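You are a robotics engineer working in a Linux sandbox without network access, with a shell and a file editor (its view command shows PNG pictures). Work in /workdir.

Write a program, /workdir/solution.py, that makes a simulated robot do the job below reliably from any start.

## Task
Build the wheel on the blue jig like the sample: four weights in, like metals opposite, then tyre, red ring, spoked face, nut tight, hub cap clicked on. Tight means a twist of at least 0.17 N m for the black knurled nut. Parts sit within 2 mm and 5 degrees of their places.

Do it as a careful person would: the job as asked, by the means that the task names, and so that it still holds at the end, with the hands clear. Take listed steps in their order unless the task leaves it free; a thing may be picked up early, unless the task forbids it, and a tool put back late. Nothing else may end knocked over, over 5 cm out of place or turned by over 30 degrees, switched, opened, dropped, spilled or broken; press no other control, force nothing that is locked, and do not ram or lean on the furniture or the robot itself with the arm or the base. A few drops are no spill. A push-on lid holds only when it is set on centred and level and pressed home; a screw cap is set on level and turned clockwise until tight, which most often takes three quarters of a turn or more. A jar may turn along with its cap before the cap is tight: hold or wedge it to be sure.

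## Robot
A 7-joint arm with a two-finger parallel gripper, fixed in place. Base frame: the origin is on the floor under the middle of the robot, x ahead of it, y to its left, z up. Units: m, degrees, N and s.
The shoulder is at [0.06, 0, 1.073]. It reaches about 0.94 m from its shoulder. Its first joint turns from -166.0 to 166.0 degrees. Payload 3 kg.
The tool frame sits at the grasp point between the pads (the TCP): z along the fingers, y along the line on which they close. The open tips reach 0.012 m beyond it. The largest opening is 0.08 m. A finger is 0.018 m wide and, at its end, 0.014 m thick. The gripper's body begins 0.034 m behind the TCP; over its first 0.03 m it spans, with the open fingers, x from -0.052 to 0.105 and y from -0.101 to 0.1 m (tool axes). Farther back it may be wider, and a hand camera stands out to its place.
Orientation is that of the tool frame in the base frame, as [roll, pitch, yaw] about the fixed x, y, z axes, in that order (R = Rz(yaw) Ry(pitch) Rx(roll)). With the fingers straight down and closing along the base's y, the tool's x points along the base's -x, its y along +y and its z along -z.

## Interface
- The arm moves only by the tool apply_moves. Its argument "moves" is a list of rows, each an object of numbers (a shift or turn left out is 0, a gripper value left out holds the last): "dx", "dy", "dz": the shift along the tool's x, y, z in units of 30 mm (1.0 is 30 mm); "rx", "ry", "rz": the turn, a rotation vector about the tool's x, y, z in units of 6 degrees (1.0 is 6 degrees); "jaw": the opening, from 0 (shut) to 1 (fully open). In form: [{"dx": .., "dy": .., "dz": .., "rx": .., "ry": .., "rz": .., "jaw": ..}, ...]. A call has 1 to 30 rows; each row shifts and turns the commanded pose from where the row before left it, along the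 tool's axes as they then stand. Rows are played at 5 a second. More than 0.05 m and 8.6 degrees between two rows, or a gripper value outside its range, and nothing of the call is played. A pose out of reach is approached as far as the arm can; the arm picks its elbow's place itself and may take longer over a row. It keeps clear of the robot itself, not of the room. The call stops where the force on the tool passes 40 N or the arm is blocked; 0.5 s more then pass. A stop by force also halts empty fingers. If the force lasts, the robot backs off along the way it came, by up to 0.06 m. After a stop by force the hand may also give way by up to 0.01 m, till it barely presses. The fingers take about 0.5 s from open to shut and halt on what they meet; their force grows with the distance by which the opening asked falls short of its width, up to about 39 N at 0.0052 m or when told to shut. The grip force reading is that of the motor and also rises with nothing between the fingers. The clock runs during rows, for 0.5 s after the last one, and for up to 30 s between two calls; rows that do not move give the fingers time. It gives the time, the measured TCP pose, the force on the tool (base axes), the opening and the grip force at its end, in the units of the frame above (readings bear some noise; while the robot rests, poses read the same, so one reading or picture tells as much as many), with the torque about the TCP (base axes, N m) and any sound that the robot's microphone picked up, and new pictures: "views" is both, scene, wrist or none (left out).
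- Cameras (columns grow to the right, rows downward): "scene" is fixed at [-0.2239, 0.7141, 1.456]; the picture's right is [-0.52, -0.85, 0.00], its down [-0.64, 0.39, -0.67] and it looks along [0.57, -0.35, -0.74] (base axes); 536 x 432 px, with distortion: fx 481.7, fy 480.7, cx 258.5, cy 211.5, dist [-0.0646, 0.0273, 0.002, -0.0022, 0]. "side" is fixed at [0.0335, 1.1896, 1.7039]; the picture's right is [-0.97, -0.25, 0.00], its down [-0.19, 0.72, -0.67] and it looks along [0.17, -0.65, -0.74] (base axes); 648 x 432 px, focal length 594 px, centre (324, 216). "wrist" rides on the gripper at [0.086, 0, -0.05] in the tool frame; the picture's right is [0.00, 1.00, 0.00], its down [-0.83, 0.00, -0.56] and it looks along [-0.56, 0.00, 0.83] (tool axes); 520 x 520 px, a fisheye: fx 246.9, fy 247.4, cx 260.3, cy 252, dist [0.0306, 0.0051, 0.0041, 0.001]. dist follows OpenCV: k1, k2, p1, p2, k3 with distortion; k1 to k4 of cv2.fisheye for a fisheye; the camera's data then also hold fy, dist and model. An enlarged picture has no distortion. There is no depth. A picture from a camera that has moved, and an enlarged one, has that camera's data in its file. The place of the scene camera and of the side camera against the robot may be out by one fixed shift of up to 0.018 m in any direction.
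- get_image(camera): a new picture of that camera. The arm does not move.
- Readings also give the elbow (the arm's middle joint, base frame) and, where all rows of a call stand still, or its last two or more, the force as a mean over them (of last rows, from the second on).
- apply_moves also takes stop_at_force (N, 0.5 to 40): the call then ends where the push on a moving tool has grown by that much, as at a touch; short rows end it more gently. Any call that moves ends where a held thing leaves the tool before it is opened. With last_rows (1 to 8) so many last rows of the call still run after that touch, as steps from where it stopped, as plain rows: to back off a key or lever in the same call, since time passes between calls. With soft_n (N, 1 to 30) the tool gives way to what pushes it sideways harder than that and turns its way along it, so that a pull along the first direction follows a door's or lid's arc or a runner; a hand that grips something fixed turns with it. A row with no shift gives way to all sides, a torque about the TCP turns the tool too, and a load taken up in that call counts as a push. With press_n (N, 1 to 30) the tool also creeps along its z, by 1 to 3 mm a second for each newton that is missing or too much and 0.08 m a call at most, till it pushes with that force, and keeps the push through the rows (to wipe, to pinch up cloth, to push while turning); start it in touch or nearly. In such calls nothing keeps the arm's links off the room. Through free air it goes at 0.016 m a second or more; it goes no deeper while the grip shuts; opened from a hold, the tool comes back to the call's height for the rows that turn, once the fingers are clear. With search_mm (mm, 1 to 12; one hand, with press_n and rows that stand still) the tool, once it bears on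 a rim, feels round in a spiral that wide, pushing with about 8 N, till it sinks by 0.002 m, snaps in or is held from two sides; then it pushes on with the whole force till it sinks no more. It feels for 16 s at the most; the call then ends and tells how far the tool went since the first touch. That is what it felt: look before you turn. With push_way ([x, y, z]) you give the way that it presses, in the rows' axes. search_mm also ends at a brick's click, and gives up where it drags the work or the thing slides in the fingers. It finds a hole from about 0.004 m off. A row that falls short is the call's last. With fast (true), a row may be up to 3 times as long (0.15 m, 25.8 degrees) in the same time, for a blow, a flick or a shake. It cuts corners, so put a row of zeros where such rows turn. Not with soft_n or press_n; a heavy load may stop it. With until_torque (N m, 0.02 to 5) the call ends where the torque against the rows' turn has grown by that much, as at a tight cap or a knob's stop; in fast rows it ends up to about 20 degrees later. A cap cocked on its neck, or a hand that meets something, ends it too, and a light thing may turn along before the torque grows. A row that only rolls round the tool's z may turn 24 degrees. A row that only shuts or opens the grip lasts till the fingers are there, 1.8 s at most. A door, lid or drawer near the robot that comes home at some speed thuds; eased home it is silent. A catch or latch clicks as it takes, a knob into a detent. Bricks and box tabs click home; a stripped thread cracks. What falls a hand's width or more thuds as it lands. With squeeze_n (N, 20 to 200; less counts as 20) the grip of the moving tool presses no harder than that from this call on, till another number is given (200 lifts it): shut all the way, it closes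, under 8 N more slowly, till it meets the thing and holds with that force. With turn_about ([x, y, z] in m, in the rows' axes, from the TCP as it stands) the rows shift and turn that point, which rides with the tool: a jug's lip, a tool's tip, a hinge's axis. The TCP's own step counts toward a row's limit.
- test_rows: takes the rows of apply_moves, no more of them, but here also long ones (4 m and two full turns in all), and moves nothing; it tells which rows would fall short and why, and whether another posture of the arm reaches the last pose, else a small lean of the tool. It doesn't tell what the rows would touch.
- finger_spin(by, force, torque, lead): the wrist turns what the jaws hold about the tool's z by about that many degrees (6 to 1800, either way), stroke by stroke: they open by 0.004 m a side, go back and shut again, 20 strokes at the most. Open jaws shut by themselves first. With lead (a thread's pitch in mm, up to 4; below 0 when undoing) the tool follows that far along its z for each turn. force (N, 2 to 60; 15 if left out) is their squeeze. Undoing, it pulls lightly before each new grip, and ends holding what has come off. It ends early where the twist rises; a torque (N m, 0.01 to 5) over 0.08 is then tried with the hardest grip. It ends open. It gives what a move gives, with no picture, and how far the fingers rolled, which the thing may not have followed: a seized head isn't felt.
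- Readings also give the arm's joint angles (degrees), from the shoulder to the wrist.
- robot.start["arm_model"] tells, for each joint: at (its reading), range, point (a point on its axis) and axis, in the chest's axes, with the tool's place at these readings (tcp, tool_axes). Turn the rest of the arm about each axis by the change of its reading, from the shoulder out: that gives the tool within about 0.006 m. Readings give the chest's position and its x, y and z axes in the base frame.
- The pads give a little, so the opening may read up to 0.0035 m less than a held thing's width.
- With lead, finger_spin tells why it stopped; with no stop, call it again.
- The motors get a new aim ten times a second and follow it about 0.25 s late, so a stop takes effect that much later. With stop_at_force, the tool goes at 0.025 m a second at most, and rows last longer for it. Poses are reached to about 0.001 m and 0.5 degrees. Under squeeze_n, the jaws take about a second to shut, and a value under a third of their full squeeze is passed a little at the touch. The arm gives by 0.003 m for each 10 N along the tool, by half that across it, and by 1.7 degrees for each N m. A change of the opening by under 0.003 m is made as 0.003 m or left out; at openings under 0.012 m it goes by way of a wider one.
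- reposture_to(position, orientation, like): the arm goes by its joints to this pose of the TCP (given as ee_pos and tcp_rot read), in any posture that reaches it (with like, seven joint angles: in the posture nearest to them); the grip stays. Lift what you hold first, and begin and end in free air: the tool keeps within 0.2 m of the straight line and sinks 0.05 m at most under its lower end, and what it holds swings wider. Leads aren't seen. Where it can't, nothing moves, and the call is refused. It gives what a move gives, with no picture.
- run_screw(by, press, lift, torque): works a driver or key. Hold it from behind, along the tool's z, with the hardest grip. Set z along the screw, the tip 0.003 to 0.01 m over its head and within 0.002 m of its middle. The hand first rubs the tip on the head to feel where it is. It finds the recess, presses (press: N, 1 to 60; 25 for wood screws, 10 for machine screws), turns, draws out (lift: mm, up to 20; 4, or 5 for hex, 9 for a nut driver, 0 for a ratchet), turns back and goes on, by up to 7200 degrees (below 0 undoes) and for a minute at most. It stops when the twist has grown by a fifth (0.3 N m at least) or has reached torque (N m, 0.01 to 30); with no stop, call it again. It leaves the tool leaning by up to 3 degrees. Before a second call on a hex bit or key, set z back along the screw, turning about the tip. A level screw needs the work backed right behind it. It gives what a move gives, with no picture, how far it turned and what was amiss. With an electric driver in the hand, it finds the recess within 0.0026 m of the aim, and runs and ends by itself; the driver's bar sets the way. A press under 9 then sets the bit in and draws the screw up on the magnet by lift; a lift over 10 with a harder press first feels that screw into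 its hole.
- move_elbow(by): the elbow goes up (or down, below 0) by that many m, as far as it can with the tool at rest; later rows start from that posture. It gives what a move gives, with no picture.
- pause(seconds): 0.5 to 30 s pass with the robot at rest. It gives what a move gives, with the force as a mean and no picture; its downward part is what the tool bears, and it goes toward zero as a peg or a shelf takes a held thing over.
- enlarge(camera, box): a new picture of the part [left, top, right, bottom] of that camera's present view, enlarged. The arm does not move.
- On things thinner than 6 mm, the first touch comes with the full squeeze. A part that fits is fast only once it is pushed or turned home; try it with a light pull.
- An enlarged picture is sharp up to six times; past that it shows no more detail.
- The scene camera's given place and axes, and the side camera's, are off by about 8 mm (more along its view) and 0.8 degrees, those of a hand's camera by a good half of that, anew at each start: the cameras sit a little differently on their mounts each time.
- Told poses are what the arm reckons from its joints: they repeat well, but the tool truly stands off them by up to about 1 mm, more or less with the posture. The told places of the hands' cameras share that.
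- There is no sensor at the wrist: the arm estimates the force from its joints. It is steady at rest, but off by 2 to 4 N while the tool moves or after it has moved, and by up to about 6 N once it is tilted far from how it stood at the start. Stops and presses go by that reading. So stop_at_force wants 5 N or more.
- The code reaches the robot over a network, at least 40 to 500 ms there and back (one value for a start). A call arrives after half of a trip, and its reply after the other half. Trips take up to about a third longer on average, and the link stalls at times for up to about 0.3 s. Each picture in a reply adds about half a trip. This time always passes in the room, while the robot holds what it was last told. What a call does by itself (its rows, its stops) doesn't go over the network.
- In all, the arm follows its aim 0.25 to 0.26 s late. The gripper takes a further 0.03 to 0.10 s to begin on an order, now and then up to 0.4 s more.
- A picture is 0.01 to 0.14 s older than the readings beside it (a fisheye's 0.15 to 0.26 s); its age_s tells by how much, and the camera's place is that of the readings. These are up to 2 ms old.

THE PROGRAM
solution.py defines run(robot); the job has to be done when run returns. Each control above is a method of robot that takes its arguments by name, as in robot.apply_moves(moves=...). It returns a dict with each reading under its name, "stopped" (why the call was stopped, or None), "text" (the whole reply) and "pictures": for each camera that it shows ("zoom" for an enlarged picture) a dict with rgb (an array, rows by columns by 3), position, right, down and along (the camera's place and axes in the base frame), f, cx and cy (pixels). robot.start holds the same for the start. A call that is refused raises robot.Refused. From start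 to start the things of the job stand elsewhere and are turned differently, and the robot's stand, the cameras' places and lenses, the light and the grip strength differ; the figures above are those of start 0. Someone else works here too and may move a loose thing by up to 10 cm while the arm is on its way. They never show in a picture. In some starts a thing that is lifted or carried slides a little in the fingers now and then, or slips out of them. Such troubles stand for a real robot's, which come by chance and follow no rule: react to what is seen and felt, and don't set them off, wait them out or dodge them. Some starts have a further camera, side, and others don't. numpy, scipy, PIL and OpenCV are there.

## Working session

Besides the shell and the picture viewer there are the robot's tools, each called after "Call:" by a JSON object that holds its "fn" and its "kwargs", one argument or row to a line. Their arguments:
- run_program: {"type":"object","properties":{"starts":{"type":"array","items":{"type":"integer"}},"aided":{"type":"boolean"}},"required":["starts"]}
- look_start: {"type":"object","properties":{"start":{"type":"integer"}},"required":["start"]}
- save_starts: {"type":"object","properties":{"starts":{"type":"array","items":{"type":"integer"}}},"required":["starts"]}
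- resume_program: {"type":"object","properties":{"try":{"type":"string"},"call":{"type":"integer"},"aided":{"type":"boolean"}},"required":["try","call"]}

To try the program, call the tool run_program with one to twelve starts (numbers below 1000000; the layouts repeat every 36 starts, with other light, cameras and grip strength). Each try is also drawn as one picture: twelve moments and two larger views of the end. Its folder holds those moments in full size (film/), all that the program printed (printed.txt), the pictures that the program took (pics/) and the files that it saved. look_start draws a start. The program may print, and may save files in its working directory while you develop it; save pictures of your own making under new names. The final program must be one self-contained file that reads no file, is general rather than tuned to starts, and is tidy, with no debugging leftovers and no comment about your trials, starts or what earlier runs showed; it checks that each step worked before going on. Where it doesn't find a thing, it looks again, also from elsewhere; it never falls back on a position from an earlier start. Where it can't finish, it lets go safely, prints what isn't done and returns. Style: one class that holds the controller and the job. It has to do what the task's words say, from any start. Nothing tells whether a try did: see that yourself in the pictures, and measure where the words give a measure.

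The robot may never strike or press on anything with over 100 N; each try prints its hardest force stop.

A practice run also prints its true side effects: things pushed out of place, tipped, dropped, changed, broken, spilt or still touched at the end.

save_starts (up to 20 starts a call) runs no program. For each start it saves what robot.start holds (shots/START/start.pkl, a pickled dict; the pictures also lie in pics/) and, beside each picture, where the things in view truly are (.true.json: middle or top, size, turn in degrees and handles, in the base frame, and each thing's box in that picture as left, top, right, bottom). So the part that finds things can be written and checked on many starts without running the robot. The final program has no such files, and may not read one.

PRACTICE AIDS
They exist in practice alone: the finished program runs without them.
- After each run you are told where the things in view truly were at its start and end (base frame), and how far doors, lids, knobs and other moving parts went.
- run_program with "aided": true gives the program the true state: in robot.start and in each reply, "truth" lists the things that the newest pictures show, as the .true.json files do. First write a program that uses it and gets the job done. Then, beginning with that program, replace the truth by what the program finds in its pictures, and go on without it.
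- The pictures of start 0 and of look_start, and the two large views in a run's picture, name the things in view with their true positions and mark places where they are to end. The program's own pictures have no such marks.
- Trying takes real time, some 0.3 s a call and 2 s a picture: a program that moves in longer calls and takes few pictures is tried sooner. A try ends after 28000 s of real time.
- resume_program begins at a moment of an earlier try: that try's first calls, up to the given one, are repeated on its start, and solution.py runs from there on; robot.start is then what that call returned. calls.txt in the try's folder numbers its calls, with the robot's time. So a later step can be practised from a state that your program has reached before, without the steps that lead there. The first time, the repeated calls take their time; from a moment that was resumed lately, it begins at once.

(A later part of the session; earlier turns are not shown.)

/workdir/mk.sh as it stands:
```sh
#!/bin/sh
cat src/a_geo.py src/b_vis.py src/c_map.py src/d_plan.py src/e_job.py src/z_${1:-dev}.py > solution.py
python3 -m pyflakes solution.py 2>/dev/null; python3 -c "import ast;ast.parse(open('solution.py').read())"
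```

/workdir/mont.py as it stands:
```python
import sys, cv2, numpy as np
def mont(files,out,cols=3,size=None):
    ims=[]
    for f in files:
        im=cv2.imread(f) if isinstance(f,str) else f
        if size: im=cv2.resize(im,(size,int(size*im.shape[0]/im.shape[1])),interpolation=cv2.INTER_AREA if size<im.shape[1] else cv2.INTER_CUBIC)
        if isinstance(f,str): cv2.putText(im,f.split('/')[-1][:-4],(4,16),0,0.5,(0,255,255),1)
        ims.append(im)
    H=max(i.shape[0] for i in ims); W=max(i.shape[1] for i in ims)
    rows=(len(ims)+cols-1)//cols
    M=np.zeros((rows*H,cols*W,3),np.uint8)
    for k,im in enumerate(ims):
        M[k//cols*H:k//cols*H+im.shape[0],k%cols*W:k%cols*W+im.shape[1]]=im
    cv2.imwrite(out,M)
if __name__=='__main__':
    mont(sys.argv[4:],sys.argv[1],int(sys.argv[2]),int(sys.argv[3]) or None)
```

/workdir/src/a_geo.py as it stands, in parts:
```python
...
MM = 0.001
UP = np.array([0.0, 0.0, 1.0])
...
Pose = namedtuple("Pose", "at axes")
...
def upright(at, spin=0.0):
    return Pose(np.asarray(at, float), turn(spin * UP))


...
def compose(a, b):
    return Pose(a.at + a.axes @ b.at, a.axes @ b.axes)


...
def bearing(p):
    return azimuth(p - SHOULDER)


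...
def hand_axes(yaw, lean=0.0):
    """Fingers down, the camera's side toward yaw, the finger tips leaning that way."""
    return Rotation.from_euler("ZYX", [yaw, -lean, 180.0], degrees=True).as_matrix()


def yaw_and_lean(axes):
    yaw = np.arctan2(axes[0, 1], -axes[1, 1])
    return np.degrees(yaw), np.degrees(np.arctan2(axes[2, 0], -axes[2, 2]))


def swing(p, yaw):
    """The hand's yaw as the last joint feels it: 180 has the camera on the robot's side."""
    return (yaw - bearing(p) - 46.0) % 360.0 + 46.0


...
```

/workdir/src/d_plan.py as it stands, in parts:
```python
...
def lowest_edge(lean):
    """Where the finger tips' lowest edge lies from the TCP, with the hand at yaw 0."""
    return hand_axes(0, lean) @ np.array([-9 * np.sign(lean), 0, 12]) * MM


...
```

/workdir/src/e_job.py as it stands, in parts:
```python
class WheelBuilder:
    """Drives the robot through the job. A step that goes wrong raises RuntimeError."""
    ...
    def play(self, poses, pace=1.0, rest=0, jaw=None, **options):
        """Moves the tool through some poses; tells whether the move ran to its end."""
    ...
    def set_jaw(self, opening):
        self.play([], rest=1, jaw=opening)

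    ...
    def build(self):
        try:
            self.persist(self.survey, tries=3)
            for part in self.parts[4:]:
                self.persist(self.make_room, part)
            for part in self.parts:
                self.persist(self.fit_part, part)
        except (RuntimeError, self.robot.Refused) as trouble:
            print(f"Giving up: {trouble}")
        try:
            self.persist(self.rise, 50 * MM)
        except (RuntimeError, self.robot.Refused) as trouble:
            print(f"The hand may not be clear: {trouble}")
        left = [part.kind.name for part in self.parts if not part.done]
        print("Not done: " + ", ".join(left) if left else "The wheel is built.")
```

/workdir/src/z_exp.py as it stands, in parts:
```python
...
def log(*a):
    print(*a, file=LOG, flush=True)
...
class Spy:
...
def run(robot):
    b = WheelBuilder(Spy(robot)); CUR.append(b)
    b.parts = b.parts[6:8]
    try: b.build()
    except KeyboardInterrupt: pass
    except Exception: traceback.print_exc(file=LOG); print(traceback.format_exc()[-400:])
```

Call:
{"fn": "run_program", "kwargs": {
  "starts": [6,8],
  "aided": true
}}

```text
start 6: the program ran to its end; ended at 128 s after 68 calls; force stops 0; side effects: none; picture: runs/017_start6/film.png
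truly, at the start (base frame, m): brass wheel weight middle [0.043, 0.732, 0.763], turned 5.0 degrees; brass wheel weight middle [0.201, 0.483, 0.763], turned -30.0 degrees; steel wheel weight middle [0.227, 0.681, 0.756], turned -176.0 degrees; steel wheel weight middle [0.259, 0.489, 0.763], turned 69.0 degrees; knobbly crawler tyre middle [0.274, 0.568, 0.768], turned 2.0 degrees; red bead ring middle [0.083, 0.65, 0.754], turned -140.0 degrees; spoked wheel face middle [0.173, 0.558, 0.754], turned -16.0 degrees; black knurled nut middle [0.168, 0.803, 0.757], turned 101.0 degrees; yellow hub cap middle [0.511, 0.552, 0.755], turned -109.0 degrees
truly, at the end (base frame, m): brass wheel weight middle [0.043, 0.732, 0.763], turned 5.0 degrees; brass wheel weight middle [0.201, 0.483, 0.763], turned -30.0 degrees; steel wheel weight middle [0.227, 0.681, 0.756], turned -176.0 degrees; steel wheel weight middle [0.259, 0.489, 0.763], turned 69.0 degrees; knobbly crawler tyre middle [0.274, 0.568, 0.768], turned 2.0 degrees; red bead ring middle [0.083, 0.65, 0.754], turned -140.0 degrees; spoked wheel face middle [0.395, 0.67, 0.815], turned -31.0 degrees; black knurled nut middle [0.148, 0.872, 0.757], turned 82.0 degrees; yellow hub cap middle [0.511, 0.552, 0.755], turned -109.0 degrees; brass pinion middle [0.151, 0.995, 0.873], turned -115.0 degrees; brass pinion middle [0.081, 0.995, 0.873], turned -69.0 degrees; brass pinion middle [0.177, 1.01, 0.873], turned -112.0 degrees; wheel hex middle [0.151, 0.994, 0.814], turned -107.0 degrees; brass pinion middle [0.107, 1.01, 0.873], turned -105.0 degrees; brass pinion middle [0.153, 1.027, 0.873], turned -106.0 degrees; fresh cell middle [0.098, 0.8, 0.759], turned 0.0 degrees
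truly, parts that move: brake knob turns from -120 (shut) to 120 (open) degrees: -0 at the start, -0 to -0 on the way, -0 at the end; parts scale tare button slides from 0 (shut) to 2 (open) mm: -0 at the start, -0 to -0 on the way, -0 at the end
Trying again: the nut is no longer where it was
Trying again: the fingers met something beside the nut
Trying again: the hand can't get at the nut
Trying again: the hand can't get at the nut
Trying again: the hand can't get at the nut
Giving up: the hand can't get at the nut
Not done: nut

start 8: the program ran to its end; ended at 100 s after 57 calls; force stops 0; side effects: none; picture: runs/017_start8/film.png
truly, at the start (base frame, m): brass wheel weight middle [0.21, 0.672, 0.763], turned -139.0 degrees; brass wheel weight middle [0.134, 0.513, 0.763], turned -141.0 degrees; steel wheel weight middle [0.187, 0.64, 0.763], turned 153.0 degrees; steel wheel weight middle [0.308, 0.708, 0.767], turned 0.0 degrees; knobbly crawler tyre middle [0.236, 0.543, 0.768], turned 10.0 degrees; red bead ring middle [0.064, 0.587, 0.754], turned -149.0 degrees; spoked wheel face middle [0.135, 0.705, 0.754], turned -25.0 degrees; black knurled nut middle [0.416, 0.745, 0.757], turned 15.0 degrees; yellow hub cap middle [0.427, 0.559, 0.755], turned -132.0 degrees
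truly, at the end (base frame, m): brass wheel weight middle [0.21, 0.672, 0.763], turned -139.0 degrees; brass wheel weight middle [0.134, 0.513, 0.763], turned -141.0 degrees; steel wheel weight middle [0.187, 0.64, 0.763], turned 153.0 degrees; steel wheel weight middle [0.308, 0.708, 0.767], turned 0.0 degrees; knobbly crawler tyre middle [0.236, 0.543, 0.768], turned 10.0 degrees; red bead ring middle [0.064, 0.587, 0.754], turned -149.0 degrees; spoked wheel face middle [0.395, 0.669, 0.815], turned -46.0 degrees; black knurled nut middle [0.416, 0.745, 0.757], turned 15.0 degrees; yellow hub cap middle [0.427, 0.559, 0.755], turned -132.0 degrees; grey rim barrel middle [0.395, 0.67, 0.799], turned 0.0 degrees; finished sample wheel middle [0.56, 0.72, 0.788], turned 0.0 degrees; sample sign middle [0.56, 0.625, 0.763], turned 0.0 degrees; wooden weight block middle [0.257, 0.708, 0.756], turned 0.0 degrees; parts scale tare button middle [0.555, 0.834, 0.769], slid to -0.0 (shut 0.0, open 0.002); steel parts dish middle [0.28, 0.835, 0.771], turned 0.0 degrees; parts scale middle [0.5, 0.92, 0.759], turned 0.0 degrees
truly, parts that move: brake knob turns from -120 (shut) to 120 (open) degrees: -0 at the start, -0 to -0 on the way, -0 at the end; parts scale tare button slides from 0 (shut) to 2 (open) mm: -0 at the start, -0 to -0 on the way, -0 at the end
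Trying again: the hand can't get at the nut
Trying again: the hand can't get at the nut
Trying again: the hand can't get at the nut
Trying again: the hand can't get at the nut
Trying again: the hand can't get at the nut
Giving up: the hand can't get at the nut
Not done: nut
```

```bash
cd /workdir && for s in 6 8; do awk '/insert nut/{p=1} p' runs/017_start$s/log.txt | grep -v "^      fit" | cut -c1-230; done
```

```text
(no output)
```

```bash
cd /workdir && for s in 6 8; do tail -n +7 runs/017_start$s/log.txt | cut -c1-200 | head -40; echo; done; grep -n -B3 -A8 "take nut" runs/014_start8/log.txt | head -50 | cut -c1-160
```

```text
   sight face  14 -> [173.6 558.5 750. ]
      fit 6 q=0.56 n=279 d [ 1.3 -0.8  1. ] [-0.  -0.2  0. ]
   sight nut  14 -> [168.6 803.5 750. ]
71s c31 > fit_part face
71s c31 > take face 
   plan face  -> cost 0.0 lean 0 grip [ 0.  0. 15.] swings 299 300
      fit 7 q=0.78 n=449 d [0.1 0.1 0.1] [-0.1  0.  -0. ]
   sight face  8 -> [173.6 558.5 750. ]
   take  -> True
79s c36 > insert face
      fit 8 q=0.74 n=409 d [-0.3  0.2  0.2] [ 0.2  0.2 -0. ]
      fit 9 q=0.80 n=630 d [0.3 0.1 0.1] [ 0.  0. -0.]
89s c43 > let_go 
      fit 10 q=0.79 n=427 d [-0.4 -0.2 -0.6] [-0.2 -0.1  0. ]
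      fit 11 q=0.80 n=417 d [-0.  -0.2 -0.5] [-0.   0.1  0. ]
MISS face [-0.4 -0.1 -1. ] 0.1
100s c50 > fit_part nut
100s c50 > take nut 
   plan nut  -> cost 1.7 lean 10 grip [ 0.   0.  15.9] swings 326 300
      fit 12 q=0.04 n=268 d [-6.4 -3.7  1.7] [ 0. -0. -0.]
   sight nut  8 -> None
104s c53 > fit_part nut
104s c53 > search 
      fit 13 q=0.53 n=281 d [0.5 1.  0.2] [ 0.4  0.2 -0. ]
   sight nut  14 -> [148.5 872.  750. ]
110s c57 > take nut 
   plan nut  -> cost 12.2 lean 35 grip [ 0.   0.  17.5] swings 360 300
      fit 14 q=0.42 n=279 d [ 0.5 -0.3  0.4] [-0.8  0.3 -0. ]
   sight nut  8 -> [149.  871.5 750. ]
      c62 {} at [149.3 871.9 772.7] F [0.2, -1.2, 0.9] T [0.08, 0.16, -0.18] w 0.0335 stopped in row 1: the force on the tool changed by as much as was asked; the commanded pose now lies on the ro   
121s c63 > fit_part nut
121s c63 > take nut 
   plan nut  -> None
   take  -> False
121s c63 > set_aside nut
121s c63 > take nut 
   plan nut  -> None
   take  -> False
123s c64 > fit_part nut
123s c64 > take nut 

   sight face  14 -> [135.5 706.3 750. ]
      fit 6 q=0.48 n=282 d [ 0.7 -1.6  0.8] [ 0.4 -0.2 -0. ]
   sight nut  14 -> [416.2 745.7 750. ]
65s c31 > fit_part face
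65s c31 > take face 
   plan face  -> cost 0.0 lean 0 grip [ 0.  0. 15.] swings 300 300
      fit 7 q=0.81 n=451 d [-0.1 -0.1 -0.1] [-0.1 -0.1 -0. ]
   sight face  8 -> [135.5 706.2 750. ]
   take  -> True
73s c36 > insert face
      fit 8 q=0.75 n=407 d [-1.   0.8  0. ] [-0.8  0.1  0. ]
      fit 9 q=0.83 n=640 d [-0.2  0.2 -0. ] [-0.  0. -0.]
82s c43 > let_go 
      fit 10 q=0.82 n=418 d [ 0.5 -1.2 -0.6] [-0.2  0.4 -0. ]
      fit 11 q=0.82 n=420 d [ 0.5 -0.9 -1.4] [-0.1  0.   0. ]
MISS face [ 0.7 -1.1 -1.2] 0.1
92s c50 > fit_part nut
92s c50 > take nut 
   plan nut  -> None
   take  -> False
92s c50 > set_aside nut
92s c50 > take nut 
   plan nut  -> None
   take  -> False
93s c51 > fit_part nut
93s c51 > take nut 
   plan nut  -> None
   take  -> False
93s c51 > set_aside nut
93s c51 > take nut 
   plan nut  -> None
   take  -> False
94s c52 > fit_part nut
94s c52 > take nut 
   plan nut  -> None
   take  -> False
94s c52 > set_aside nut
94s c52 > take nut 
   plan nut  -> None
   take  -> False

23-   sight steel  14 -> [187.1 640.7 750. ]
24-   plan nut   -> None
25-86s c48 > set_aside nut
26:86s c48 > take nut 
27-   plan nut  -> cost 5.1 lean 10 grip [ 0.   0.  15.9] swings 368 299
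28-      fit 14 q=0.56 n=268 d [-0.   0.3  0.7] [-0.2  0.  -0. ]
29-   sight nut  8 -> [415.9 745.4 750. ]
30-   take  -> True
31-94s c54 > put_down 
32-      fit 15 q=0.47 n=258 d [-0.4  0.6  0.1] [-0.6  0.3 -0. ]
33-      fit 16 q=0.49 n=255 d [ 0.   0.2 -0.1] [ 0.3  0.2 -0. ]
34-      c63 {} at [585.2 548.5 765. ] F [-0.8, 0.7, -0.6] T [0.0, -0.17, -0.07] w 0.0242 stopped in row 1: the force on the tool changed by as much as was aske
--
126-      fit 51 q=0.81 n=375 d [ 0.   0.2 -0.6] [-0.  0.  0.]
127-MISS face [ 0.4  0.  -0.2] 0.0
128-302s c209 > fit_part nut
129:302s c209 > take nut 
130-   plan nut  -> cost 1.0 lean 0 grip [ 0.   0.  14.5] swings 302 300
131-      fit 52 q=0.53 n=268 d [ 1.1 -0.4  0.5] [-0.1  0.1 -0. ]
132-   sight nut  8 -> [585.9 549.  750. ]
133-   take  -> True
134-309s c214 > insert nut
135-      fit 53 q=0.51 n=246 d [0.7 0.6 0.8] [-0.1  0.1 -0. ]
136-      fit 54 q=0.69 n=674 d [ 0.4  0.  -0.2] [-0. -0. -0.]
137-318s c221 > let_go 
```

View /workdir/runs/017_start6/film.png

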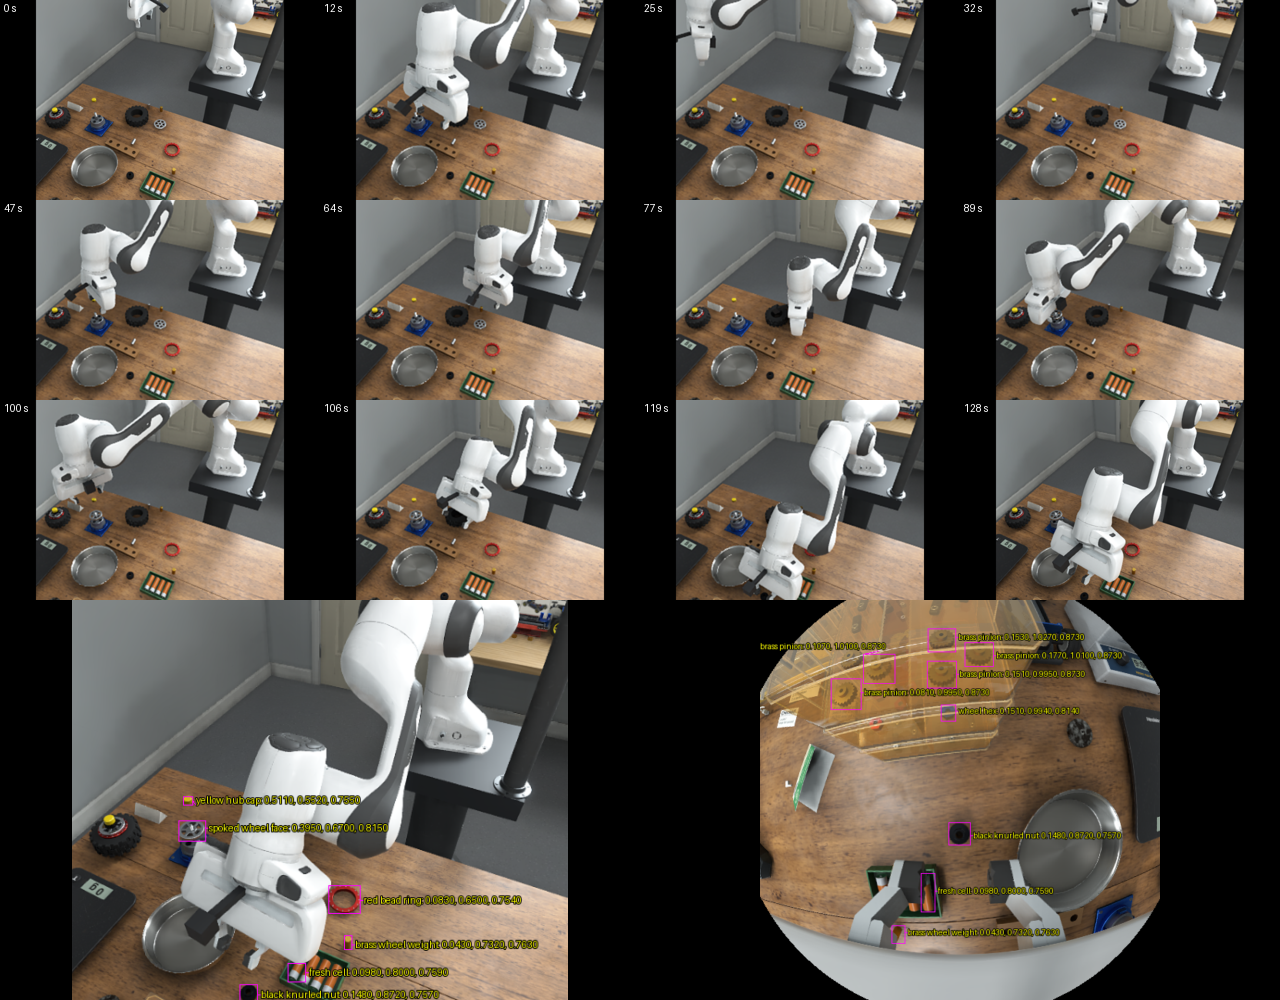

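```bash
cd /workdir && sed -i 's/for part in self.parts\[4:\]:/for part in self.parts:/' src/e_job.py && sed -i 's/b.parts = b.parts\[6:8\]/b.parts = b.parts[:1] + b.parts[6:8]/' src/z_exp.py && sh mk.sh exp
```

```text
(no output)
```

Call:
{"fn": "run_program", "kwargs": {
  "starts": [6,8],
  "aided": true
}}

```text
start 6: the program ran to its end; ended at 369 s after 217 calls; force stops 1, the hardest at 43 N; side effects: none; picture: runs/018_start6/film.png
truly, at the start (base frame, m): brass wheel weight middle [0.043, 0.732, 0.763], turned 5.0 degrees; brass wheel weight middle [0.201, 0.483, 0.763], turned -30.0 degrees; steel wheel weight middle [0.227, 0.681, 0.756], turned -176.0 degrees; steel wheel weight middle [0.259, 0.489, 0.763], turned 69.0 degrees; knobbly crawler tyre middle [0.274, 0.568, 0.768], turned 2.0 degrees; red bead ring middle [0.083, 0.65, 0.754], turned -140.0 degrees; spoked wheel face middle [0.173, 0.558, 0.754], turned -16.0 degrees; black knurled nut middle [0.168, 0.803, 0.757], turned 101.0 degrees; yellow hub cap middle [0.511, 0.552, 0.755], turned -109.0 degrees
truly, at the end (base frame, m): brass wheel weight middle [0.043, 0.732, 0.763], turned 5.0 degrees; brass wheel weight middle [0.408, 0.66, 0.799], turned -83.0 degrees; steel wheel weight middle [0.227, 0.681, 0.756], turned -176.0 degrees; steel wheel weight middle [0.259, 0.489, 0.763], turned 69.0 degrees; knobbly crawler tyre middle [0.274, 0.568, 0.768], turned 2.0 degrees; red bead ring middle [0.083, 0.65, 0.754], turned -140.0 degrees; spoked wheel face middle [0.395, 0.671, 0.821], turned -73.0 degrees; black knurled nut middle [0.396, 0.671, 0.832], turned 90.0 degrees; yellow hub cap middle [0.511, 0.552, 0.755], turned -109.0 degrees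; grey rim barrel middle [0.396, 0.671, 0.804], turned -39.0 degrees; wooden weight block middle [0.25, 0.722, 0.756], turned -3.0 degrees; finished sample wheel middle [0.56, 0.72, 0.788], turned 0.0 degrees; sample sign middle [0.56, 0.625, 0.763], turned 0.0 degrees; steel parts dish middle [0.28, 0.835, 0.771], turned 0.0 degrees; parts scale tare button middle [0.555, 0.834, 0.769], slid to -0.0 (shut 0.0, open 0.002); parts scale middle [0.5, 0.92, 0.759], turned 0.0 degrees
truly, parts that move: brake knob turns from -120 (shut) to 120 (open) degrees: -0 at the start, -0 to -0 on the way, -0 at the end; parts scale tare button slides from 0 (shut) to 2 (open) mm: -0 at the start, -0 to -0 on the way, -0 at the end

start 8: the program ran to its end; ended at 355 s after 231 calls; force stops 0; side effects: none; picture: runs/018_start8/film.png
truly, at the start (base frame, m): brass wheel weight middle [0.21, 0.672, 0.763], turned -139.0 degrees; brass wheel weight middle [0.134, 0.513, 0.763], turned -141.0 degrees; steel wheel weight middle [0.187, 0.64, 0.763], turned 153.0 degrees; steel wheel weight middle [0.308, 0.708, 0.767], turned 0.0 degrees; knobbly crawler tyre middle [0.236, 0.543, 0.768], turned 10.0 degrees; red bead ring middle [0.064, 0.587, 0.754], turned -149.0 degrees; spoked wheel face middle [0.135, 0.705, 0.754], turned -25.0 degrees; black knurled nut middle [0.416, 0.745, 0.757], turned 15.0 degrees; yellow hub cap middle [0.427, 0.559, 0.755], turned -132.0 degrees
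truly, at the end (base frame, m): brass wheel weight middle [0.411, 0.669, 0.794], turned -162.0 degrees; brass wheel weight middle [0.134, 0.513, 0.763], turned -141.0 degrees; steel wheel weight middle [0.187, 0.64, 0.763], turned 153.0 degrees; steel wheel weight middle [0.308, 0.708, 0.767], turned 0.0 degrees; knobbly crawler tyre middle [0.236, 0.543, 0.768], turned 10.0 degrees; red bead ring middle [0.064, 0.587, 0.754], turned -149.0 degrees; spoked wheel face middle [0.395, 0.67, 0.815], turned -63.0 degrees; black knurled nut middle [0.395, 0.67, 0.827], turned 22.0 degrees; yellow hub cap middle [0.427, 0.559, 0.755], turned -132.0 degrees; grey rim barrel middle [0.395, 0.67, 0.799], turned -4.0 degrees; wooden weight block middle [0.257, 0.708, 0.756], turned 0.0 degrees; finished sample wheel middle [0.56, 0.72, 0.788], turned 0.0 degrees; sample sign middle [0.56, 0.625, 0.763], turned 0.0 degrees; steel parts dish middle [0.28, 0.835, 0.771], turned 0.0 degrees; parts scale tare button middle [0.555, 0.834, 0.769], slid to -0.0 (shut 0.0, open 0.002); parts scale middle [0.5, 0.92, 0.759], turned 0.0 degrees
truly, parts that move: brake knob turns from -120 (shut) to 120 (open) degrees: -0 at the start, -0 to -0 on the way, -0 at the end; parts scale tare button slides from 0 (shut) to 2 (open) mm: -0 at the start, -0 to -0 on the way, -0 at the end
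```

```bash
cd /workdir && for s in 6 8; do awk '/insert nut/{p=1} p' runs/018_start$s/log.txt | grep -v "^      fit" | cut -c1-230; done
```

```text
151s c84 > insert nut
160s c91 > let_go 
171.3 stroke 6.42 (0.11, 0.0242, 128.0) [0.6, 1.8, 1.9] 24.1 [94.7, 64.8, -49.5, 70.9, 49.2, 65.2, 71.2]
180.8 stroke 5.44 (0.19, 0.0238, -155.0) [1.2, -0.4, 0.7] 24.0 [94.3, 65.3, -49.7, 70.1, 49.3, 66.0, 71.1]
190.4 stroke 4.46 (0.15, 0.024, -76.0) [1.1, 1.6, 3.1] 23.7 [94.6, 65.1, -49.5, 70.6, 49.2, 65.2, 71.2]
200.1 stroke 3.48 (0.07, 0.0242, 2.0) [-0.2, 2.7, -0.7] 24.6 [94.7, 65.4, -49.9, 70.6, 49.8, 65.5, 70.9]
209.8 stroke 2.5 (-0.13, 0.0236, 80.0) [-0.3, 0.0, 1.1] 24.0 [94.7, 65.4, -49.7, 70.8, 50.0, 65.2, 70.8]
219.4 stroke 1.52 (0.09, 0.0242, 159.0) [0.3, 1.1, 1.4] 24.3 [94.4, 65.5, -49.7, 70.5, 50.0, 65.5, 70.8]
228.9 stroke 0.55 (-0.05, 0.024, -122.0) [2.0, -1.5, 1.3] 24.3 [94.7, 65.7, -49.9, 70.5, 50.1, 65.3, 70.8]
239.5 stroke -0.43 (0.17, 0.0236, -42.0) [0.1, -0.7, 0.9] 24.0 [94.8, 66.0, -50.3, 70.5, 50.9, 65.6, 70.5]
265.2 2.5 0 0 T [0.11, -0.04, 0.14, -0.01, 0.05, -0.08, 0.06, 0.17, 0.19, 0.14, 0.05, 0.14] mean 0.074 w [42, 42, 42, 42, 42, 42, 42, 42, 42, 42, 42, 42] nut [-80.0, -119.0, -159.0]
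287.8 2.5 0 0 T [-0.01, 0.13, -0.07, -0.07, 0.05, 0.03, 0.05, 0.3, 0.21, 0.12, 0.15, 0.26] mean 0.105 w [41, 41, 41, 41, 41, 38, 36, 38, 43, 40, 36, 41] nut [164.0, 138.0, 134.0]
308.5 0.8 0 0 T [0.1, 0.1, 0.05, 0.21, 0.21, 0.14, 0.22, 0.16, 0.25, 0.21, 0.17, 0.26] mean 0.18 w [42, 41, 39, 38, 39, 41, 42, 42, 39, 38, 38, 41] nut [134.0, 134.0, 132.0]
327.3 2.5 5 0 T [0.13, 0.03, 0.11, 0.05, 0.14, 0.17, 0.07, 0.02, 0.12, -0.05, 0.03, 0.14] mean 0.075 w [42, 42, 40, 36, 36, 40, 42, 42, 41, 38, 36, 40] nut [132.0, 131.0, 131.0]
346.1 1.5 0 12 T [0.32, 0.16, -0.02, 0.12, 0.06, 0.14, 0.09, 0.28, 0.08, 0.0, 0.12, 0.01] mean 0.095 w [42, 42, 41, 36, 36, 38, 41, 42, 41, 38, 38, 39] nut [130.0, 130.0, 129.0]
      c216 {} at [390.2 669.3 838.1] F [-1.1, -1.4, 5.0] T [-0.05, 0.29, 0.01] w 0.0236 stopped in row 1: the force on the tool passed its limit at 43 N (the readings are from after the stop); the c   
366.1 2.5 -5 0 T [0.11, 0.32, 0.07, -0.12, 0.08, 0.19, 0.36, 0.3, 0.37, 0.32, 0.49, 0.01] mean 0.217 w [42, 42, 42, 36, 36, 36, 36, 36, 36, 36, 36, 36] nut [130.0, 129.0, 129.0]
159s c98 > insert nut
      c105 {} at [394.5 670.4 841.9] F [-0.1, 0.7, -0.1] T [-0.11, 0.05, 0.08] w 0.0242 stopped in row 1: the force on the tool changed by as much as was asked; the commanded pose now lies on the ro   
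168s c105 > let_go 
177.8 stroke 6.42 (-0.01, 0.0238, 26.0) [-2.1, -1.0, 2.8] 27.5 [93.8, 64.9, -48.8, 69.8, 48.3, 65.8, 71.6]
186.7 stroke 5.44 (0.0, 0.0238, 108.0) [-0.8, -0.2, 1.4] 27.0 [94.2, 65.1, -49.2, 70.1, 48.8, 65.7, 71.8]
195.7 stroke 4.46 (0.0, 0.0242, -174.0) [-2.2, -1.5, 1.9] 27.4 [93.9, 65.1, -48.9, 69.9, 48.7, 65.7, 71.6]
205.0 stroke 3.48 (-0.03, 0.0238, -96.0) [0.0, -1.4, 1.4] 27.3 [94.0, 65.2, -48.9, 70.0, 48.8, 65.4, 71.4]
213.9 stroke 2.5 (-0.03, 0.024, -17.0) [-2.1, -3.9, 5.0] 27.1 [93.5, 65.4, -48.6, 69.2, 48.3, 66.0, 72.1]
223.4 stroke 1.52 (0.02, 0.024, 60.0) [0.2, -0.5, 0.3] 27.2 [92.2, 63.4, -45.0, 70.6, 45.1, 63.4, 72.6]
232.4 stroke 0.55 (0.01, 0.0238, 140.0) [-2.2, 1.2, 2.5] 27.5 [91.8, 63.5, -44.6, 70.0, 44.4, 63.9, 73.3]
241.5 stroke -0.43 (-0.08, 0.0242, -142.0) [0.5, -1.2, -0.7] 27.4 [92.5, 63.9, -45.7, 70.5, 45.7, 63.7, 72.3]
263.7 2.5 0 0 T [-0.01, -0.02, -0.11, 0.0, -0.06, 0.05, -0.03, -0.02, -0.1, -0.05, -0.08, -0.1] mean -0.047 w [40, 40, 38, 38, 38, 38, 38, 38, 38, 38, 38, 38] nut [179.0, 138.0, 98.0]
284.0 2.5 0 0 T [0.02, 0.06, 0.11, 0.07, 0.1, 0.24, 0.02, -0.04, 0.19, 0.19, 0.13, 0.24] mean 0.119 w [40, 40, 40, 40, 40, 40, 42, 38, 38, 42, 42, 38] nut [60.0, 40.0, 35.0]
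301.5 0.8 0 0 T [0.2, 0.1, 0.07, 0.07, 0.01, 0.17, 0.26, 0.22, 0.29, 0.16, 0.06, 0.06] mean 0.134 w [38, 42, 42, 42, 38, 38, 38, 40, 42, 42, 40, 38] nut [34.0, 33.0, 32.0]
319.1 2.5 5 0 T [0.22, 0.26, 0.22, 0.36, 0.28, -0.1, -0.04, 0.1, 0.09, 0.15, 0.17, 0.31] mean 0.164 w [35, 40, 40, 40, 35, 38, 35, 35, 40, 40, 33, 31] nut [29.0, 28.0, 28.0]
336.2 1.5 0 12 T [-0.12, 0.06, 0.08, 0.21, 0.13, 0.03, 0.07, 0.11, 0.19, 0.12, 0.03, 0.0] mean 0.094 w [38, 40, 42, 42, 42, 40, 38, 38, 40, 42, 42, 40] nut [27.0, 27.0, 27.0]
353.4 2.5 -5 0 T [0.03, 0.25, 0.24, 0.17, 0.05, 0.0, 0.05, 0.21, 0.18, 0.09, 0.11, 0.0] mean 0.123 w [38, 38, 40, 42, 42, 40, 38, 38, 40, 42, 42, 40] nut [26.0, 26.0, 26.0]
```

```bash
cd /workdir && grep -E " (23[0-9]|24[0-9])\.[0-9] s" runs/018_start6/calls.txt; grep -n "MISS face" -A3 runs/018_start6/log.txt | head -5; cat src/z_dev.py > src/z_exp.py; cat >> src/z_exp.py <<'EOF'

def nut_angle(b):
    b.play([], rest=1, views='wrist')
    t = b.reading['truth']; t = t['things'] if isinstance(t, dict) else t
    g = {x['name'].split()[-1]: x for x in t}
    return (g['nut']['yaw'] - g['barrel']['yaw']) % 360, g['barrel']['yaw'], g['barrel']['centre'][2]
def run(robot):
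    robot.start.setdefault('pictures', {})
    b = WheelBuilder.__new__(WheelBuilder); b.robot = Spy(robot); b.reading = robot.start; b.holding = None; CUR.append(b)
    c = np.array([0.396, 0.6700, 0.7655]); c[:2] = b.tool.at[:2]
    def tool(spin, tip=1.5, lean=0, h=54.4):
        return compose(upright(c + h * MM * UP, bearing(c) + spin), Pose(np.array([0, 0, tip * MM - lowest_edge(lean)[2]]), hand_axes(0, lean)))
    def T(n):
        out = []
        for _ in range(n):
            b.reading = b.robot.pause(seconds=0.5); out.append(b.reading['torque'][2])
        return out
    log(b.tool.at, yaw_and_lean(b.tool.axes), swing(c, yaw_and_lean(b.tool.axes)[0]))
    b.play([tool(370)]); b.set_jaw(0.0315)
    log('pause3', [b.robot.pause(seconds=2)['torque'][2] for _ in range(5)])
    b.set_jaw(0); b.play([tool(s) for s in range(350, 279, -10)]); b.set_jaw(0.0315); b.play([tool(s) for s in (320, 370)], pace=3)
    log('start', nut_angle(b)); b.set_jaw(0); res = []
    spins = list(range(360, 239, -10))
    for s in spins:
        b.play([tool(s)]); t = [b.reading['torque'][2]] + T(2); a = nut_angle(b); t.append(b.reading['torque'][2])
        res.append(np.mean(t)); log(s, t, round(np.mean(t), 3), a, b.reading['grip_width'])
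    b.set_jaw(0.0315); off = []
    for s in spins[::-3]:
        b.play([tool(s)], pace=2); t = [b.reading['torque'][2]] + T(3); log('open', s, t, round(np.mean(t), 3))
    log('after slow', nut_angle(b))
    def stroke(tag, pace, **k):
        b.play([tool(360, **k)], pace=3); b.set_jaw(0); b.play([tool(s, **k) for s in range(352, 239, -8)] if pace <= 1 else [tool(s, **k) for s in range(336, 239, -24)], pace=pace)
        b.set_jaw(0.0315); log(tag, nut_angle(b), b.reading['clock'])
    stroke('fast', 3); stroke('normal', 1)
    for jaw, force in ((0, 15), (0, 28)):
        b.play([tool(360, tip=13)], pace=3, jaw=0.0315); b.set_jaw(0.018); b.play([tool(360, tip=10.5)]); b.set_jaw(jaw)
        b.play([], rest=5, press_n=force); tip = (b.tool.at[2] - c[2]) / MM - 54.4 - 12
        b.play([tool(s, tip=tip) for s in range(352, 279, -8)], press_n=force)
        b.set_jaw(0.018); b.play([tool(280, tip=13)]); log('top', jaw, force, round(tip, 1), nut_angle(b), b.reading['clock'])
EOF
sh mk.sh exp
```

```text
122 230.7 s apply_moves
123 234.1 s apply_moves
124 235.4 s apply_moves
125 239.5 s apply_moves
126 241.8 s apply_moves
127 245.1 s apply_moves
128 246.4 s apply_moves
129 247.5 s apply_moves
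130 248.8 s apply_moves
40:MISS face [-1.  -0.5 -1.2] 0.1
41-143s c79 > fit_part nut
42-143s c79 > take nut 
43-   plan nut  -> cost 1.7 lean 10 grip [ 0.   0.  15.9] swings 326 300
```

Call:
{"fn": "resume_program", "kwargs": {
  "try": "018_start6",
  "call": 127,
  "aided": true
}}

```text
start 6: the program ran to its end; ended at 424 s after 115 calls; force stops 0; side effects: rim nut is still touched; picture: runs/019_start6/film.png
truly, at the start (base frame, m): brass wheel weight middle [0.043, 0.732, 0.763], turned 5.0 degrees; brass wheel weight middle [0.201, 0.483, 0.763], turned -30.0 degrees; steel wheel weight middle [0.227, 0.681, 0.756], turned -176.0 degrees; steel wheel weight middle [0.259, 0.489, 0.763], turned 69.0 degrees; knobbly crawler tyre middle [0.274, 0.568, 0.768], turned 2.0 degrees; red bead ring middle [0.083, 0.65, 0.754], turned -140.0 degrees; spoked wheel face middle [0.173, 0.558, 0.754], turned -16.0 degrees; black knurled nut middle [0.168, 0.803, 0.757], turned 101.0 degrees; yellow hub cap middle [0.511, 0.552, 0.755], turned -109.0 degrees
truly, at the end (base frame, m): brass wheel weight middle [0.043, 0.732, 0.763], turned 5.0 degrees; brass wheel weight middle [0.41, 0.669, 0.796], turned -46.0 degrees; steel wheel weight middle [0.227, 0.681, 0.756], turned -176.0 degrees; steel wheel weight middle [0.259, 0.489, 0.763], turned 69.0 degrees; knobbly crawler tyre middle [0.274, 0.568, 0.768], turned 2.0 degrees; red bead ring middle [0.083, 0.65, 0.754], turned -140.0 degrees; spoked wheel face middle [0.393, 0.67, 0.817], turned -39.0 degrees; black knurled nut middle [0.393, 0.671, 0.828], turned 125.0 degrees; yellow hub cap middle [0.511, 0.552, 0.755], turned -109.0 degrees; grey rim barrel middle [0.394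, 0.67, 0.8], turned -5.0 degrees; wooden weight block middle [0.25, 0.722, 0.756], turned -3.0 degrees; finished sample wheel middle [0.56, 0.72, 0.788], turned 0.0 degrees; sample sign middle [0.56, 0.625, 0.763], turned 0.0 degrees; steel parts dish middle [0.28, 0.835, 0.771], turned 0.0 degrees; parts scale tare button middle [0.555, 0.834, 0.769], slid to -0.0 (shut 0.0, open 0.002); parts scale middle [0.5, 0.92, 0.759], turned 0.0 degrees
truly, parts that move: top amber parts case right latch turns from 0 (shut) to 90 (open) degrees: -0 at the start, -0 to -0 on the way, -0 at the end; parts scale tare button slides from 0 (shut) to 2 (open) mm: -0 at the start, -0 to -0 on the way, -0 at the end
```

```bash
cd /workdir && cut -c1-200 runs/019_start6/log.txt
```

```text
[0.4 0.7 0.8] (np.float64(74.3), np.float64(0.0)) 370.91975532993933
pause3 [0.15, 0.16, 0.16, 0.18, 0.17]
start (230.0, -4.0, 0.799)
360 [-0.11, -0.1, -0.1, -0.08] -0.098 (221.0, -4.0, 0.799) 0.0242
350 [0.12, 0.12, 0.14, 0.15] 0.132 (211.0, -4.0, 0.8) 0.0242
340 [0.15, 0.14, 0.17, 0.15] 0.153 (201.0, -4.0, 0.799) 0.0242
330 [0.12, 0.16, 0.19, 0.18] 0.162 (191.0, -4.0, 0.8) 0.0242
320 [0.04, 0.07, 0.05, 0.05] 0.053 (181.0, -4.0, 0.799) 0.0242
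310 [0.08, 0.06, 0.08, 0.06] 0.07 (171.0, -4.0, 0.799) 0.0242
300 [0.06, 0.02, 0.04, 0.01] 0.032 (161.0, -4.0, 0.8) 0.0242
290 [0.2, 0.18, 0.16, 0.16] 0.175 (153.0, -5.0, 0.799) 0.0241
280 [0.12, 0.12, 0.11, 0.12] 0.118 (152.0, -5.0, 0.799) 0.0236
270 [0.21, 0.16, 0.16, 0.15] 0.17 (144.0, -5.0, 0.799) 0.0236
260 [0.36, 0.33, 0.31, 0.3] 0.325 (138.0, -6.0, 0.799) 0.0236
250 [0.07, 0.02, 0.02, 0.0] 0.028 (136.0, -5.0, 0.799) 0.0242
240 [0.27, 0.28, 0.25, 0.28] 0.27 (136.0, -5.0, 0.799) 0.024
open 240 [0.19, 0.19, 0.18, 0.21] 0.192
open 270 [0.11, 0.11, 0.12, 0.13] 0.118
open 300 [0.09, 0.09, 0.09, 0.1] 0.092
open 330 [0.02, 0.05, 0.06, 0.05] 0.045
open 360 [-0.06, -0.07, -0.08, -0.07] -0.07
after slow (137.0, -4.0, 0.799)
fast (133.0, -4.0, 0.799) 382.7
normal (132.0, -3.0, 0.799) 392.9
      c102 {'press_n': 15} at [395.4 670.1 842.4] F [-2.4, -7.1, 16.2] T [-0.08, 0.09, 0.03] w 0.0122    
      c103 {'press_n': 15} at [399.6 668.9 842.4] F [2.6, -5.9, 14.6] T [-0.3, 0.11, 0.21] w 0.0126    
top 0 15 10.5 (132.0, -4.0, 0.799) 408.2
      c111 {'press_n': 28} at [395.6 671.  836.6] F [-3.7, -11.8, 26.5] T [0.03, 0.3, 0.16] w 0.0239    
      c112 {'press_n': 28} at [404.5 667.6 836.3] F [10.1, -13.2, 31.6] T [-0.16, 0.4, 0.12] w 0.0234    
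top 0 28 4.7 (130.0, -5.0, 0.8) 423.8
```

```bash
cd /workdir && python3 - <<'EOF'
s=open('src/z_exp.py').read()
a=s.index("    log(b.tool.at, yaw_and_lean")
s=s[:a]+'''    b.play([tool(370)], jaw=0.0315)
    b.set_jaw(0); b.play([tool(s) for s in range(350, 249, -20)], pace=2.5); b.set_jaw(0.0315); b.play([tool(s) for s in (310, 370)], pace=3)
    log('start', nut_angle(b))
    for s in range(360, 249, -10):
        b.set_jaw(0); b.play([tool(s)]); t = b.reading['torque'][2]; w = b.reading['grip_width']
        b.robot_w = b.set_jaw(0.029); o = b.reading['torque'][2]
        a = nut_angle(b)
        log(s, t, o, b.reading['torque'][2], 'diff', round(t - (o + b.reading['torque'][2]) / 2, 3), a, w)
'''
open('src/z_exp.py','w').write(s)
EOF
sh mk.sh exp
```

```text
(no output)
```

Call:
{"fn": "resume_program", "kwargs": {
  "try": "018_start6",
  "call": 127,
  "aided": true
}}

```text
start 6: the program ran to its end; ended at 320 s after 54 calls; force stops 0; side effects: none; picture: runs/020_start6/film.png
truly, at the start (base frame, m): brass wheel weight middle [0.043, 0.732, 0.763], turned 5.0 degrees; brass wheel weight middle [0.201, 0.483, 0.763], turned -30.0 degrees; steel wheel weight middle [0.227, 0.681, 0.756], turned -176.0 degrees; steel wheel weight middle [0.259, 0.489, 0.763], turned 69.0 degrees; knobbly crawler tyre middle [0.274, 0.568, 0.768], turned 2.0 degrees; red bead ring middle [0.083, 0.65, 0.754], turned -140.0 degrees; spoked wheel face middle [0.173, 0.558, 0.754], turned -16.0 degrees; black knurled nut middle [0.168, 0.803, 0.757], turned 101.0 degrees; yellow hub cap middle [0.511, 0.552, 0.755], turned -109.0 degrees
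truly, at the end (base frame, m): brass wheel weight middle [0.043, 0.732, 0.763], turned 5.0 degrees; brass wheel weight middle [0.411, 0.669, 0.794], turned -49.0 degrees; steel wheel weight middle [0.227, 0.681, 0.756], turned -176.0 degrees; steel wheel weight middle [0.259, 0.489, 0.763], turned 69.0 degrees; knobbly crawler tyre middle [0.274, 0.568, 0.768], turned 2.0 degrees; red bead ring middle [0.083, 0.65, 0.754], turned -140.0 degrees; spoked wheel face middle [0.395, 0.67, 0.815], turned -37.0 degrees; black knurled nut middle [0.395, 0.67, 0.827], turned 133.0 degrees; yellow hub cap middle [0.511, 0.552, 0.755], turned -109.0 degrees; grey rim barrel middle [0.395, 0.67, 0.799], turned -4.0 degrees; wooden weight block middle [0.25, 0.722, 0.756], turned -3.0 degrees; finished sample wheel middle [0.56, 0.72, 0.788], turned 0.0 degrees; sample sign middle [0.56, 0.625, 0.763], turned 0.0 degrees; steel parts dish middle [0.28, 0.835, 0.771], turned 0.0 degrees; parts scale tare button middle [0.555, 0.834, 0.769], slid to -0.0 (shut 0.0, open 0.002); parts scale middle [0.5, 0.92, 0.759], turned 0.0 degrees
truly, parts that move: parts scale tare button slides from 0 (shut) to 2 (open) mm: -0 at the start, -0 to -0 on the way, -0 at the end
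```

```bash
cd /workdir && cut -c1-200 runs/020_start6/log.txt
```

```text
start (201.0, -4.0, 0.799)
360 0.05 0.04 0.05 diff 0.005 (191.0, -4.0, 0.799) 0.0242
350 0.06 0.06 0.05 diff 0.005 (182.0, -4.0, 0.799) 0.0241
340 0.01 0.02 0.02 diff -0.01 (173.0, -4.0, 0.799) 0.0241
330 0.05 0.14 0.15 diff -0.095 (164.0, -4.0, 0.799) 0.0241
320 -0.02 -0.08 -0.11 diff 0.075 (156.0, -4.0, 0.799) 0.024
310 0.01 -0.07 -0.06 diff 0.075 (152.0, -4.0, 0.799) 0.0236
300 0.09 -0.06 -0.07 diff 0.155 (145.0, -4.0, 0.799) 0.0236
290 0.17 -0.05 -0.05 diff 0.22 (137.0, -4.0, 0.799) 0.0236
280 0.13 0.0 0.0 diff 0.13 (138.0, -5.0, 0.799) 0.0242
270 0.15 0.1 0.08 diff 0.06 (137.0, -4.0, 0.799) 0.024
260 0.16 -0.05 -0.02 diff 0.195 (137.0, -4.0, 0.799) 0.0236
250 0.11 -0.08 -0.07 diff 0.185 (137.0, -4.0, 0.799) 0.0242
```

```bash
cd /workdir && awk '/fit_part steel/{c++} c>=2' runs/014_start6/log.txt | awk '/fit_part tyre/{exit} {print}' | cut -c1-150 | head -90; grep -m3 -B1 "sight steel" runs/014_start6/log.txt
```

```text
193s c114 > fit_part steel
193s c114 > take steel 
   plan steel  -> cost 2.5 lean 0 grip [ 2.5  0.  28. ] swings 302 207
      fit 30 q=0.10 n=156 d [7.7 1.5 0.2] [-0.2 -0.3 -0. ]
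      fit 31 q=0.26 n=157 d [  1.7 -17.8  20.3] [-100.3    0.6   -0.7]
   sight steel  8 -> None
198s c117 > fit_part steel
198s c117 > search 
      fit 32 q=0.26 n=150 d [-3.6 -8.7  0.6] [ 0. -0. -0.]
      fit 33 q=0.27 n=159 d [-2.7  3.  -7.3] [-29.7  -0.    0. ]
   sight steel  14 -> None
      fit 34 q=0.16 n=89 d [3.4 7.5 2.9] [-0.1 -0.   0. ]
      fit 35 q=0.29 n=140 d [ -1.5 -11.9  17.1] [-90.7   0.2  -0.2]
   sight steel  14 -> None
      fit 36 q=0.06 n=155 d [11.5 -0.4  4. ] [-0.2  0.  -0. ]
      fit 37 q=0.15 n=158 d [ 0.4 -5.1  4.5] [-71.4  -0.3   0.2]
   sight steel  14 -> None
      fit 38 q=0.10 n=89 d [ 3.7  6.1 -0.5] [-0.  0.  0.]
      fit 39 q=0.33 n=140 d [ -1.  -13.6  17.2] [-91.7   0.2  -0.2]
   sight steel  14 -> None
      fit 40 q=0.11 n=156 d [-8.2  6.7  3.6] [-0.4  0.1  0. ]
      fit 41 q=0.23 n=159 d [-0.6 -5.  11.2] [-61.5  -0.1   0.1]
   sight steel  14 -> None
      fit 42 q=0.23 n=154 d [ 8.6 -0.9  4.3] [-1.7 -2.1 -0. ]
      fit 43 q=0.51 n=158 d [ -0.2 -11.8  13.4] [-90.4  -1.6   1.6]
   sight steel  14 -> [530.1 610.8 756. ]
257s c149 > set_aside steel
257s c149 > take steel 
   plan steel  -> cost 22.1 lean -31 grip [-10.4   0.   16. ] swings 218 297
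      fit 44 q=0.23 n=156 d [ 0.4 -4.6 -2.3] [-0.   1.4  0. ]
      fit 45 q=0.31 n=157 d [-1.5  4.7  7.2] [-2.9  1.2 -0.1]
   sight steel  8 -> None
264s c152 > fit_part steel
264s c152 > search 
      fit 46 q=0.08 n=150 d [11.  -4.6  0.2] [-0. -0.  0.]
      fit 47 q=0.22 n=159 d [ -1.2 -22.9  18.6] [-89.9   0.4  -0.4]
   sight steel  14 -> None
      fit 48 q=0.62 n=145 d [ -2.6 -14.1   1. ] [-1.1  1.1  0. ]
      fit 49 q=0.17 n=144 d [ -4.4 -19.5  10. ] [-87.2  -0.    0. ]
   sight steel  14 -> [267.2 720.5 750. ]
276s c158 > take steel 
   plan steel  -> cost 2.6 lean 0 grip [ 2.5  0.  28. ] swings 226 207
      fit 50 q=0.35 n=156 d [ 4.1 -5.3 -3.6] [-0.3  0.3 -0. ]
      fit 51 q=0.23 n=157 d [  2.8 -14.   15.5] [-101.6    0.    -0. ]
   sight steel  8 -> None
282s c161 > fit_part steel
282s c161 > search 
      fit 52 q=0.11 n=154 d [ 8.9 -1.6  3.9] [-0.  -0.1 -0. ]
      fit 53 q=0.29 n=159 d [ -2.8 -19.1  24.1] [-90.2   0.2  -0.2]
   sight steel  14 -> None
      fit 54 q=0.40 n=144 d [4.1 9.7 3.6] [ 2.2 -1.7 -0. ]
      fit 55 q=0.30 n=140 d [ 2.9 -9.5 21.4] [-101.    0.   -0.]
   sight steel  14 -> [227.3 686.8 753.6]
294s c167 > take steel 
   plan steel  -> cost 2.5 lean 0 grip [ 2.5  0.  28. ] swings 302 207
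      fit 56 q=0.10 n=156 d [7.8 2.6 3.5] [ 0.4 -0.1  0. ]
      fit 57 q=0.63 n=158 d [  3.5 -19.1  14.5] [-94.1   0.1  -0.1]
   sight steel  8 -> [228.7 667.7 756. ]
   plan steel  -> None
   take  -> False
298s c169 > set_aside steel
298s c169 > take steel 
   plan steel  -> None
   take  -> False
298s c169 > take steel 
   plan steel  -> cost 6.1 lean 0 grip [-7.5  0.  16. ] swings 378 295
      fit 58 q=0.27 n=157 d [-0.5  6.3 -2.2] [-0.2 -0.1  0. ]
      fit 59 q=0.70 n=155 d [  0.2 -12.9  13.6] [-94.    0.2  -0.2]
   sight steel  8 -> [228.4 668.  756. ]
   take  -> True
308s c174 > put_down 
      fit 60 q=0.73 n=104 d [ 0.  -0.3  0.2] [-0.8  0.8  0. ]
      fit 61 q=0.69 n=108 d [-0.1 -0.1  0. ] [-0.  0. -0.]
      c183 {} at [171.4 647.3 763.1] F [-0.5, 1.1, 2.2] T [0.14, 0.2, 0.04] w 0.0109 stopped in row 1: the force on the tool changed by as much as was
321s c183 > let_go 8
324s c185 > set_aside steel
324s c185 > take steel 
   plan steel  -> cost 5.7 lean -31 grip [-10.4   0.   16. ] swings 114 306
      fit 62 q=0.20 n=155 d [-2.7 -1.3 -2.8] [-0.3 -0.3  0. ]
      fit 63 q=0.68 n=156 d [ 0.6 -3.3  0.5] [-15.  -0.   0.]
   sight steel  8 -> [155.6 642.6 756. ]
   take  -> True
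335s c190 > put_down 
      fit 64 q=0.85 n=89 d [ 1.3 -0.2 -0.9] [ 0.2 -1.3  0. ]
      fit 65 q=0.88 n=89 d [ 0.3 -0.   0.1] [ 0.2 -0.7  0. ]
      c199 {} at [ 64.9 546.4 769.1] F [1.2, -1.3, 5.1] T [-0.12, 0.34, 0.19] w 0.0108 stopped in row 1: the force on the tool changed by as much as w
352s c199 > let_go 8
355s c201 > take steel 
   plan steel  -> cost 2.5 lean 0 grip [ 2.5  0.  28. ] swings 302 207
      fit 66 q=0.77 n=157 d [-0.6  0.5 -0.8] [-0.   0.2  0. ]
      fit 12 q=0.69 n=156 d [ 1.4 -0.   0. ] [-0.1 -0.9 -0. ]
   sight steel  14 -> [260.2 488.7 750. ]
--
      fit 14 q=0.32 n=140 d [ -1.6 -11.   17. ] [-91.3   0.   -0. ]
   sight steel  14 -> [226.6 687.  754.2]
--
      fit 25 q=0.69 n=157 d [-0.2  0.   0.3] [-0.1  0.3 -0. ]
   sight steel  8 -> [259.8 488.6 750. ]
```

```bash
cd /workdir && R=runs/014_start6; python3 mont.py tmp/m.jpg 5 320 $R/f013.jpg $R/f014.jpg $R/f031.jpg $R/f035.jpg $R/f043.jpg $R/f048.jpg $R/f054.jpg $R/f057.jpg $R/f059.jpg $R/f060.jpg
```

```text
(no output)
```

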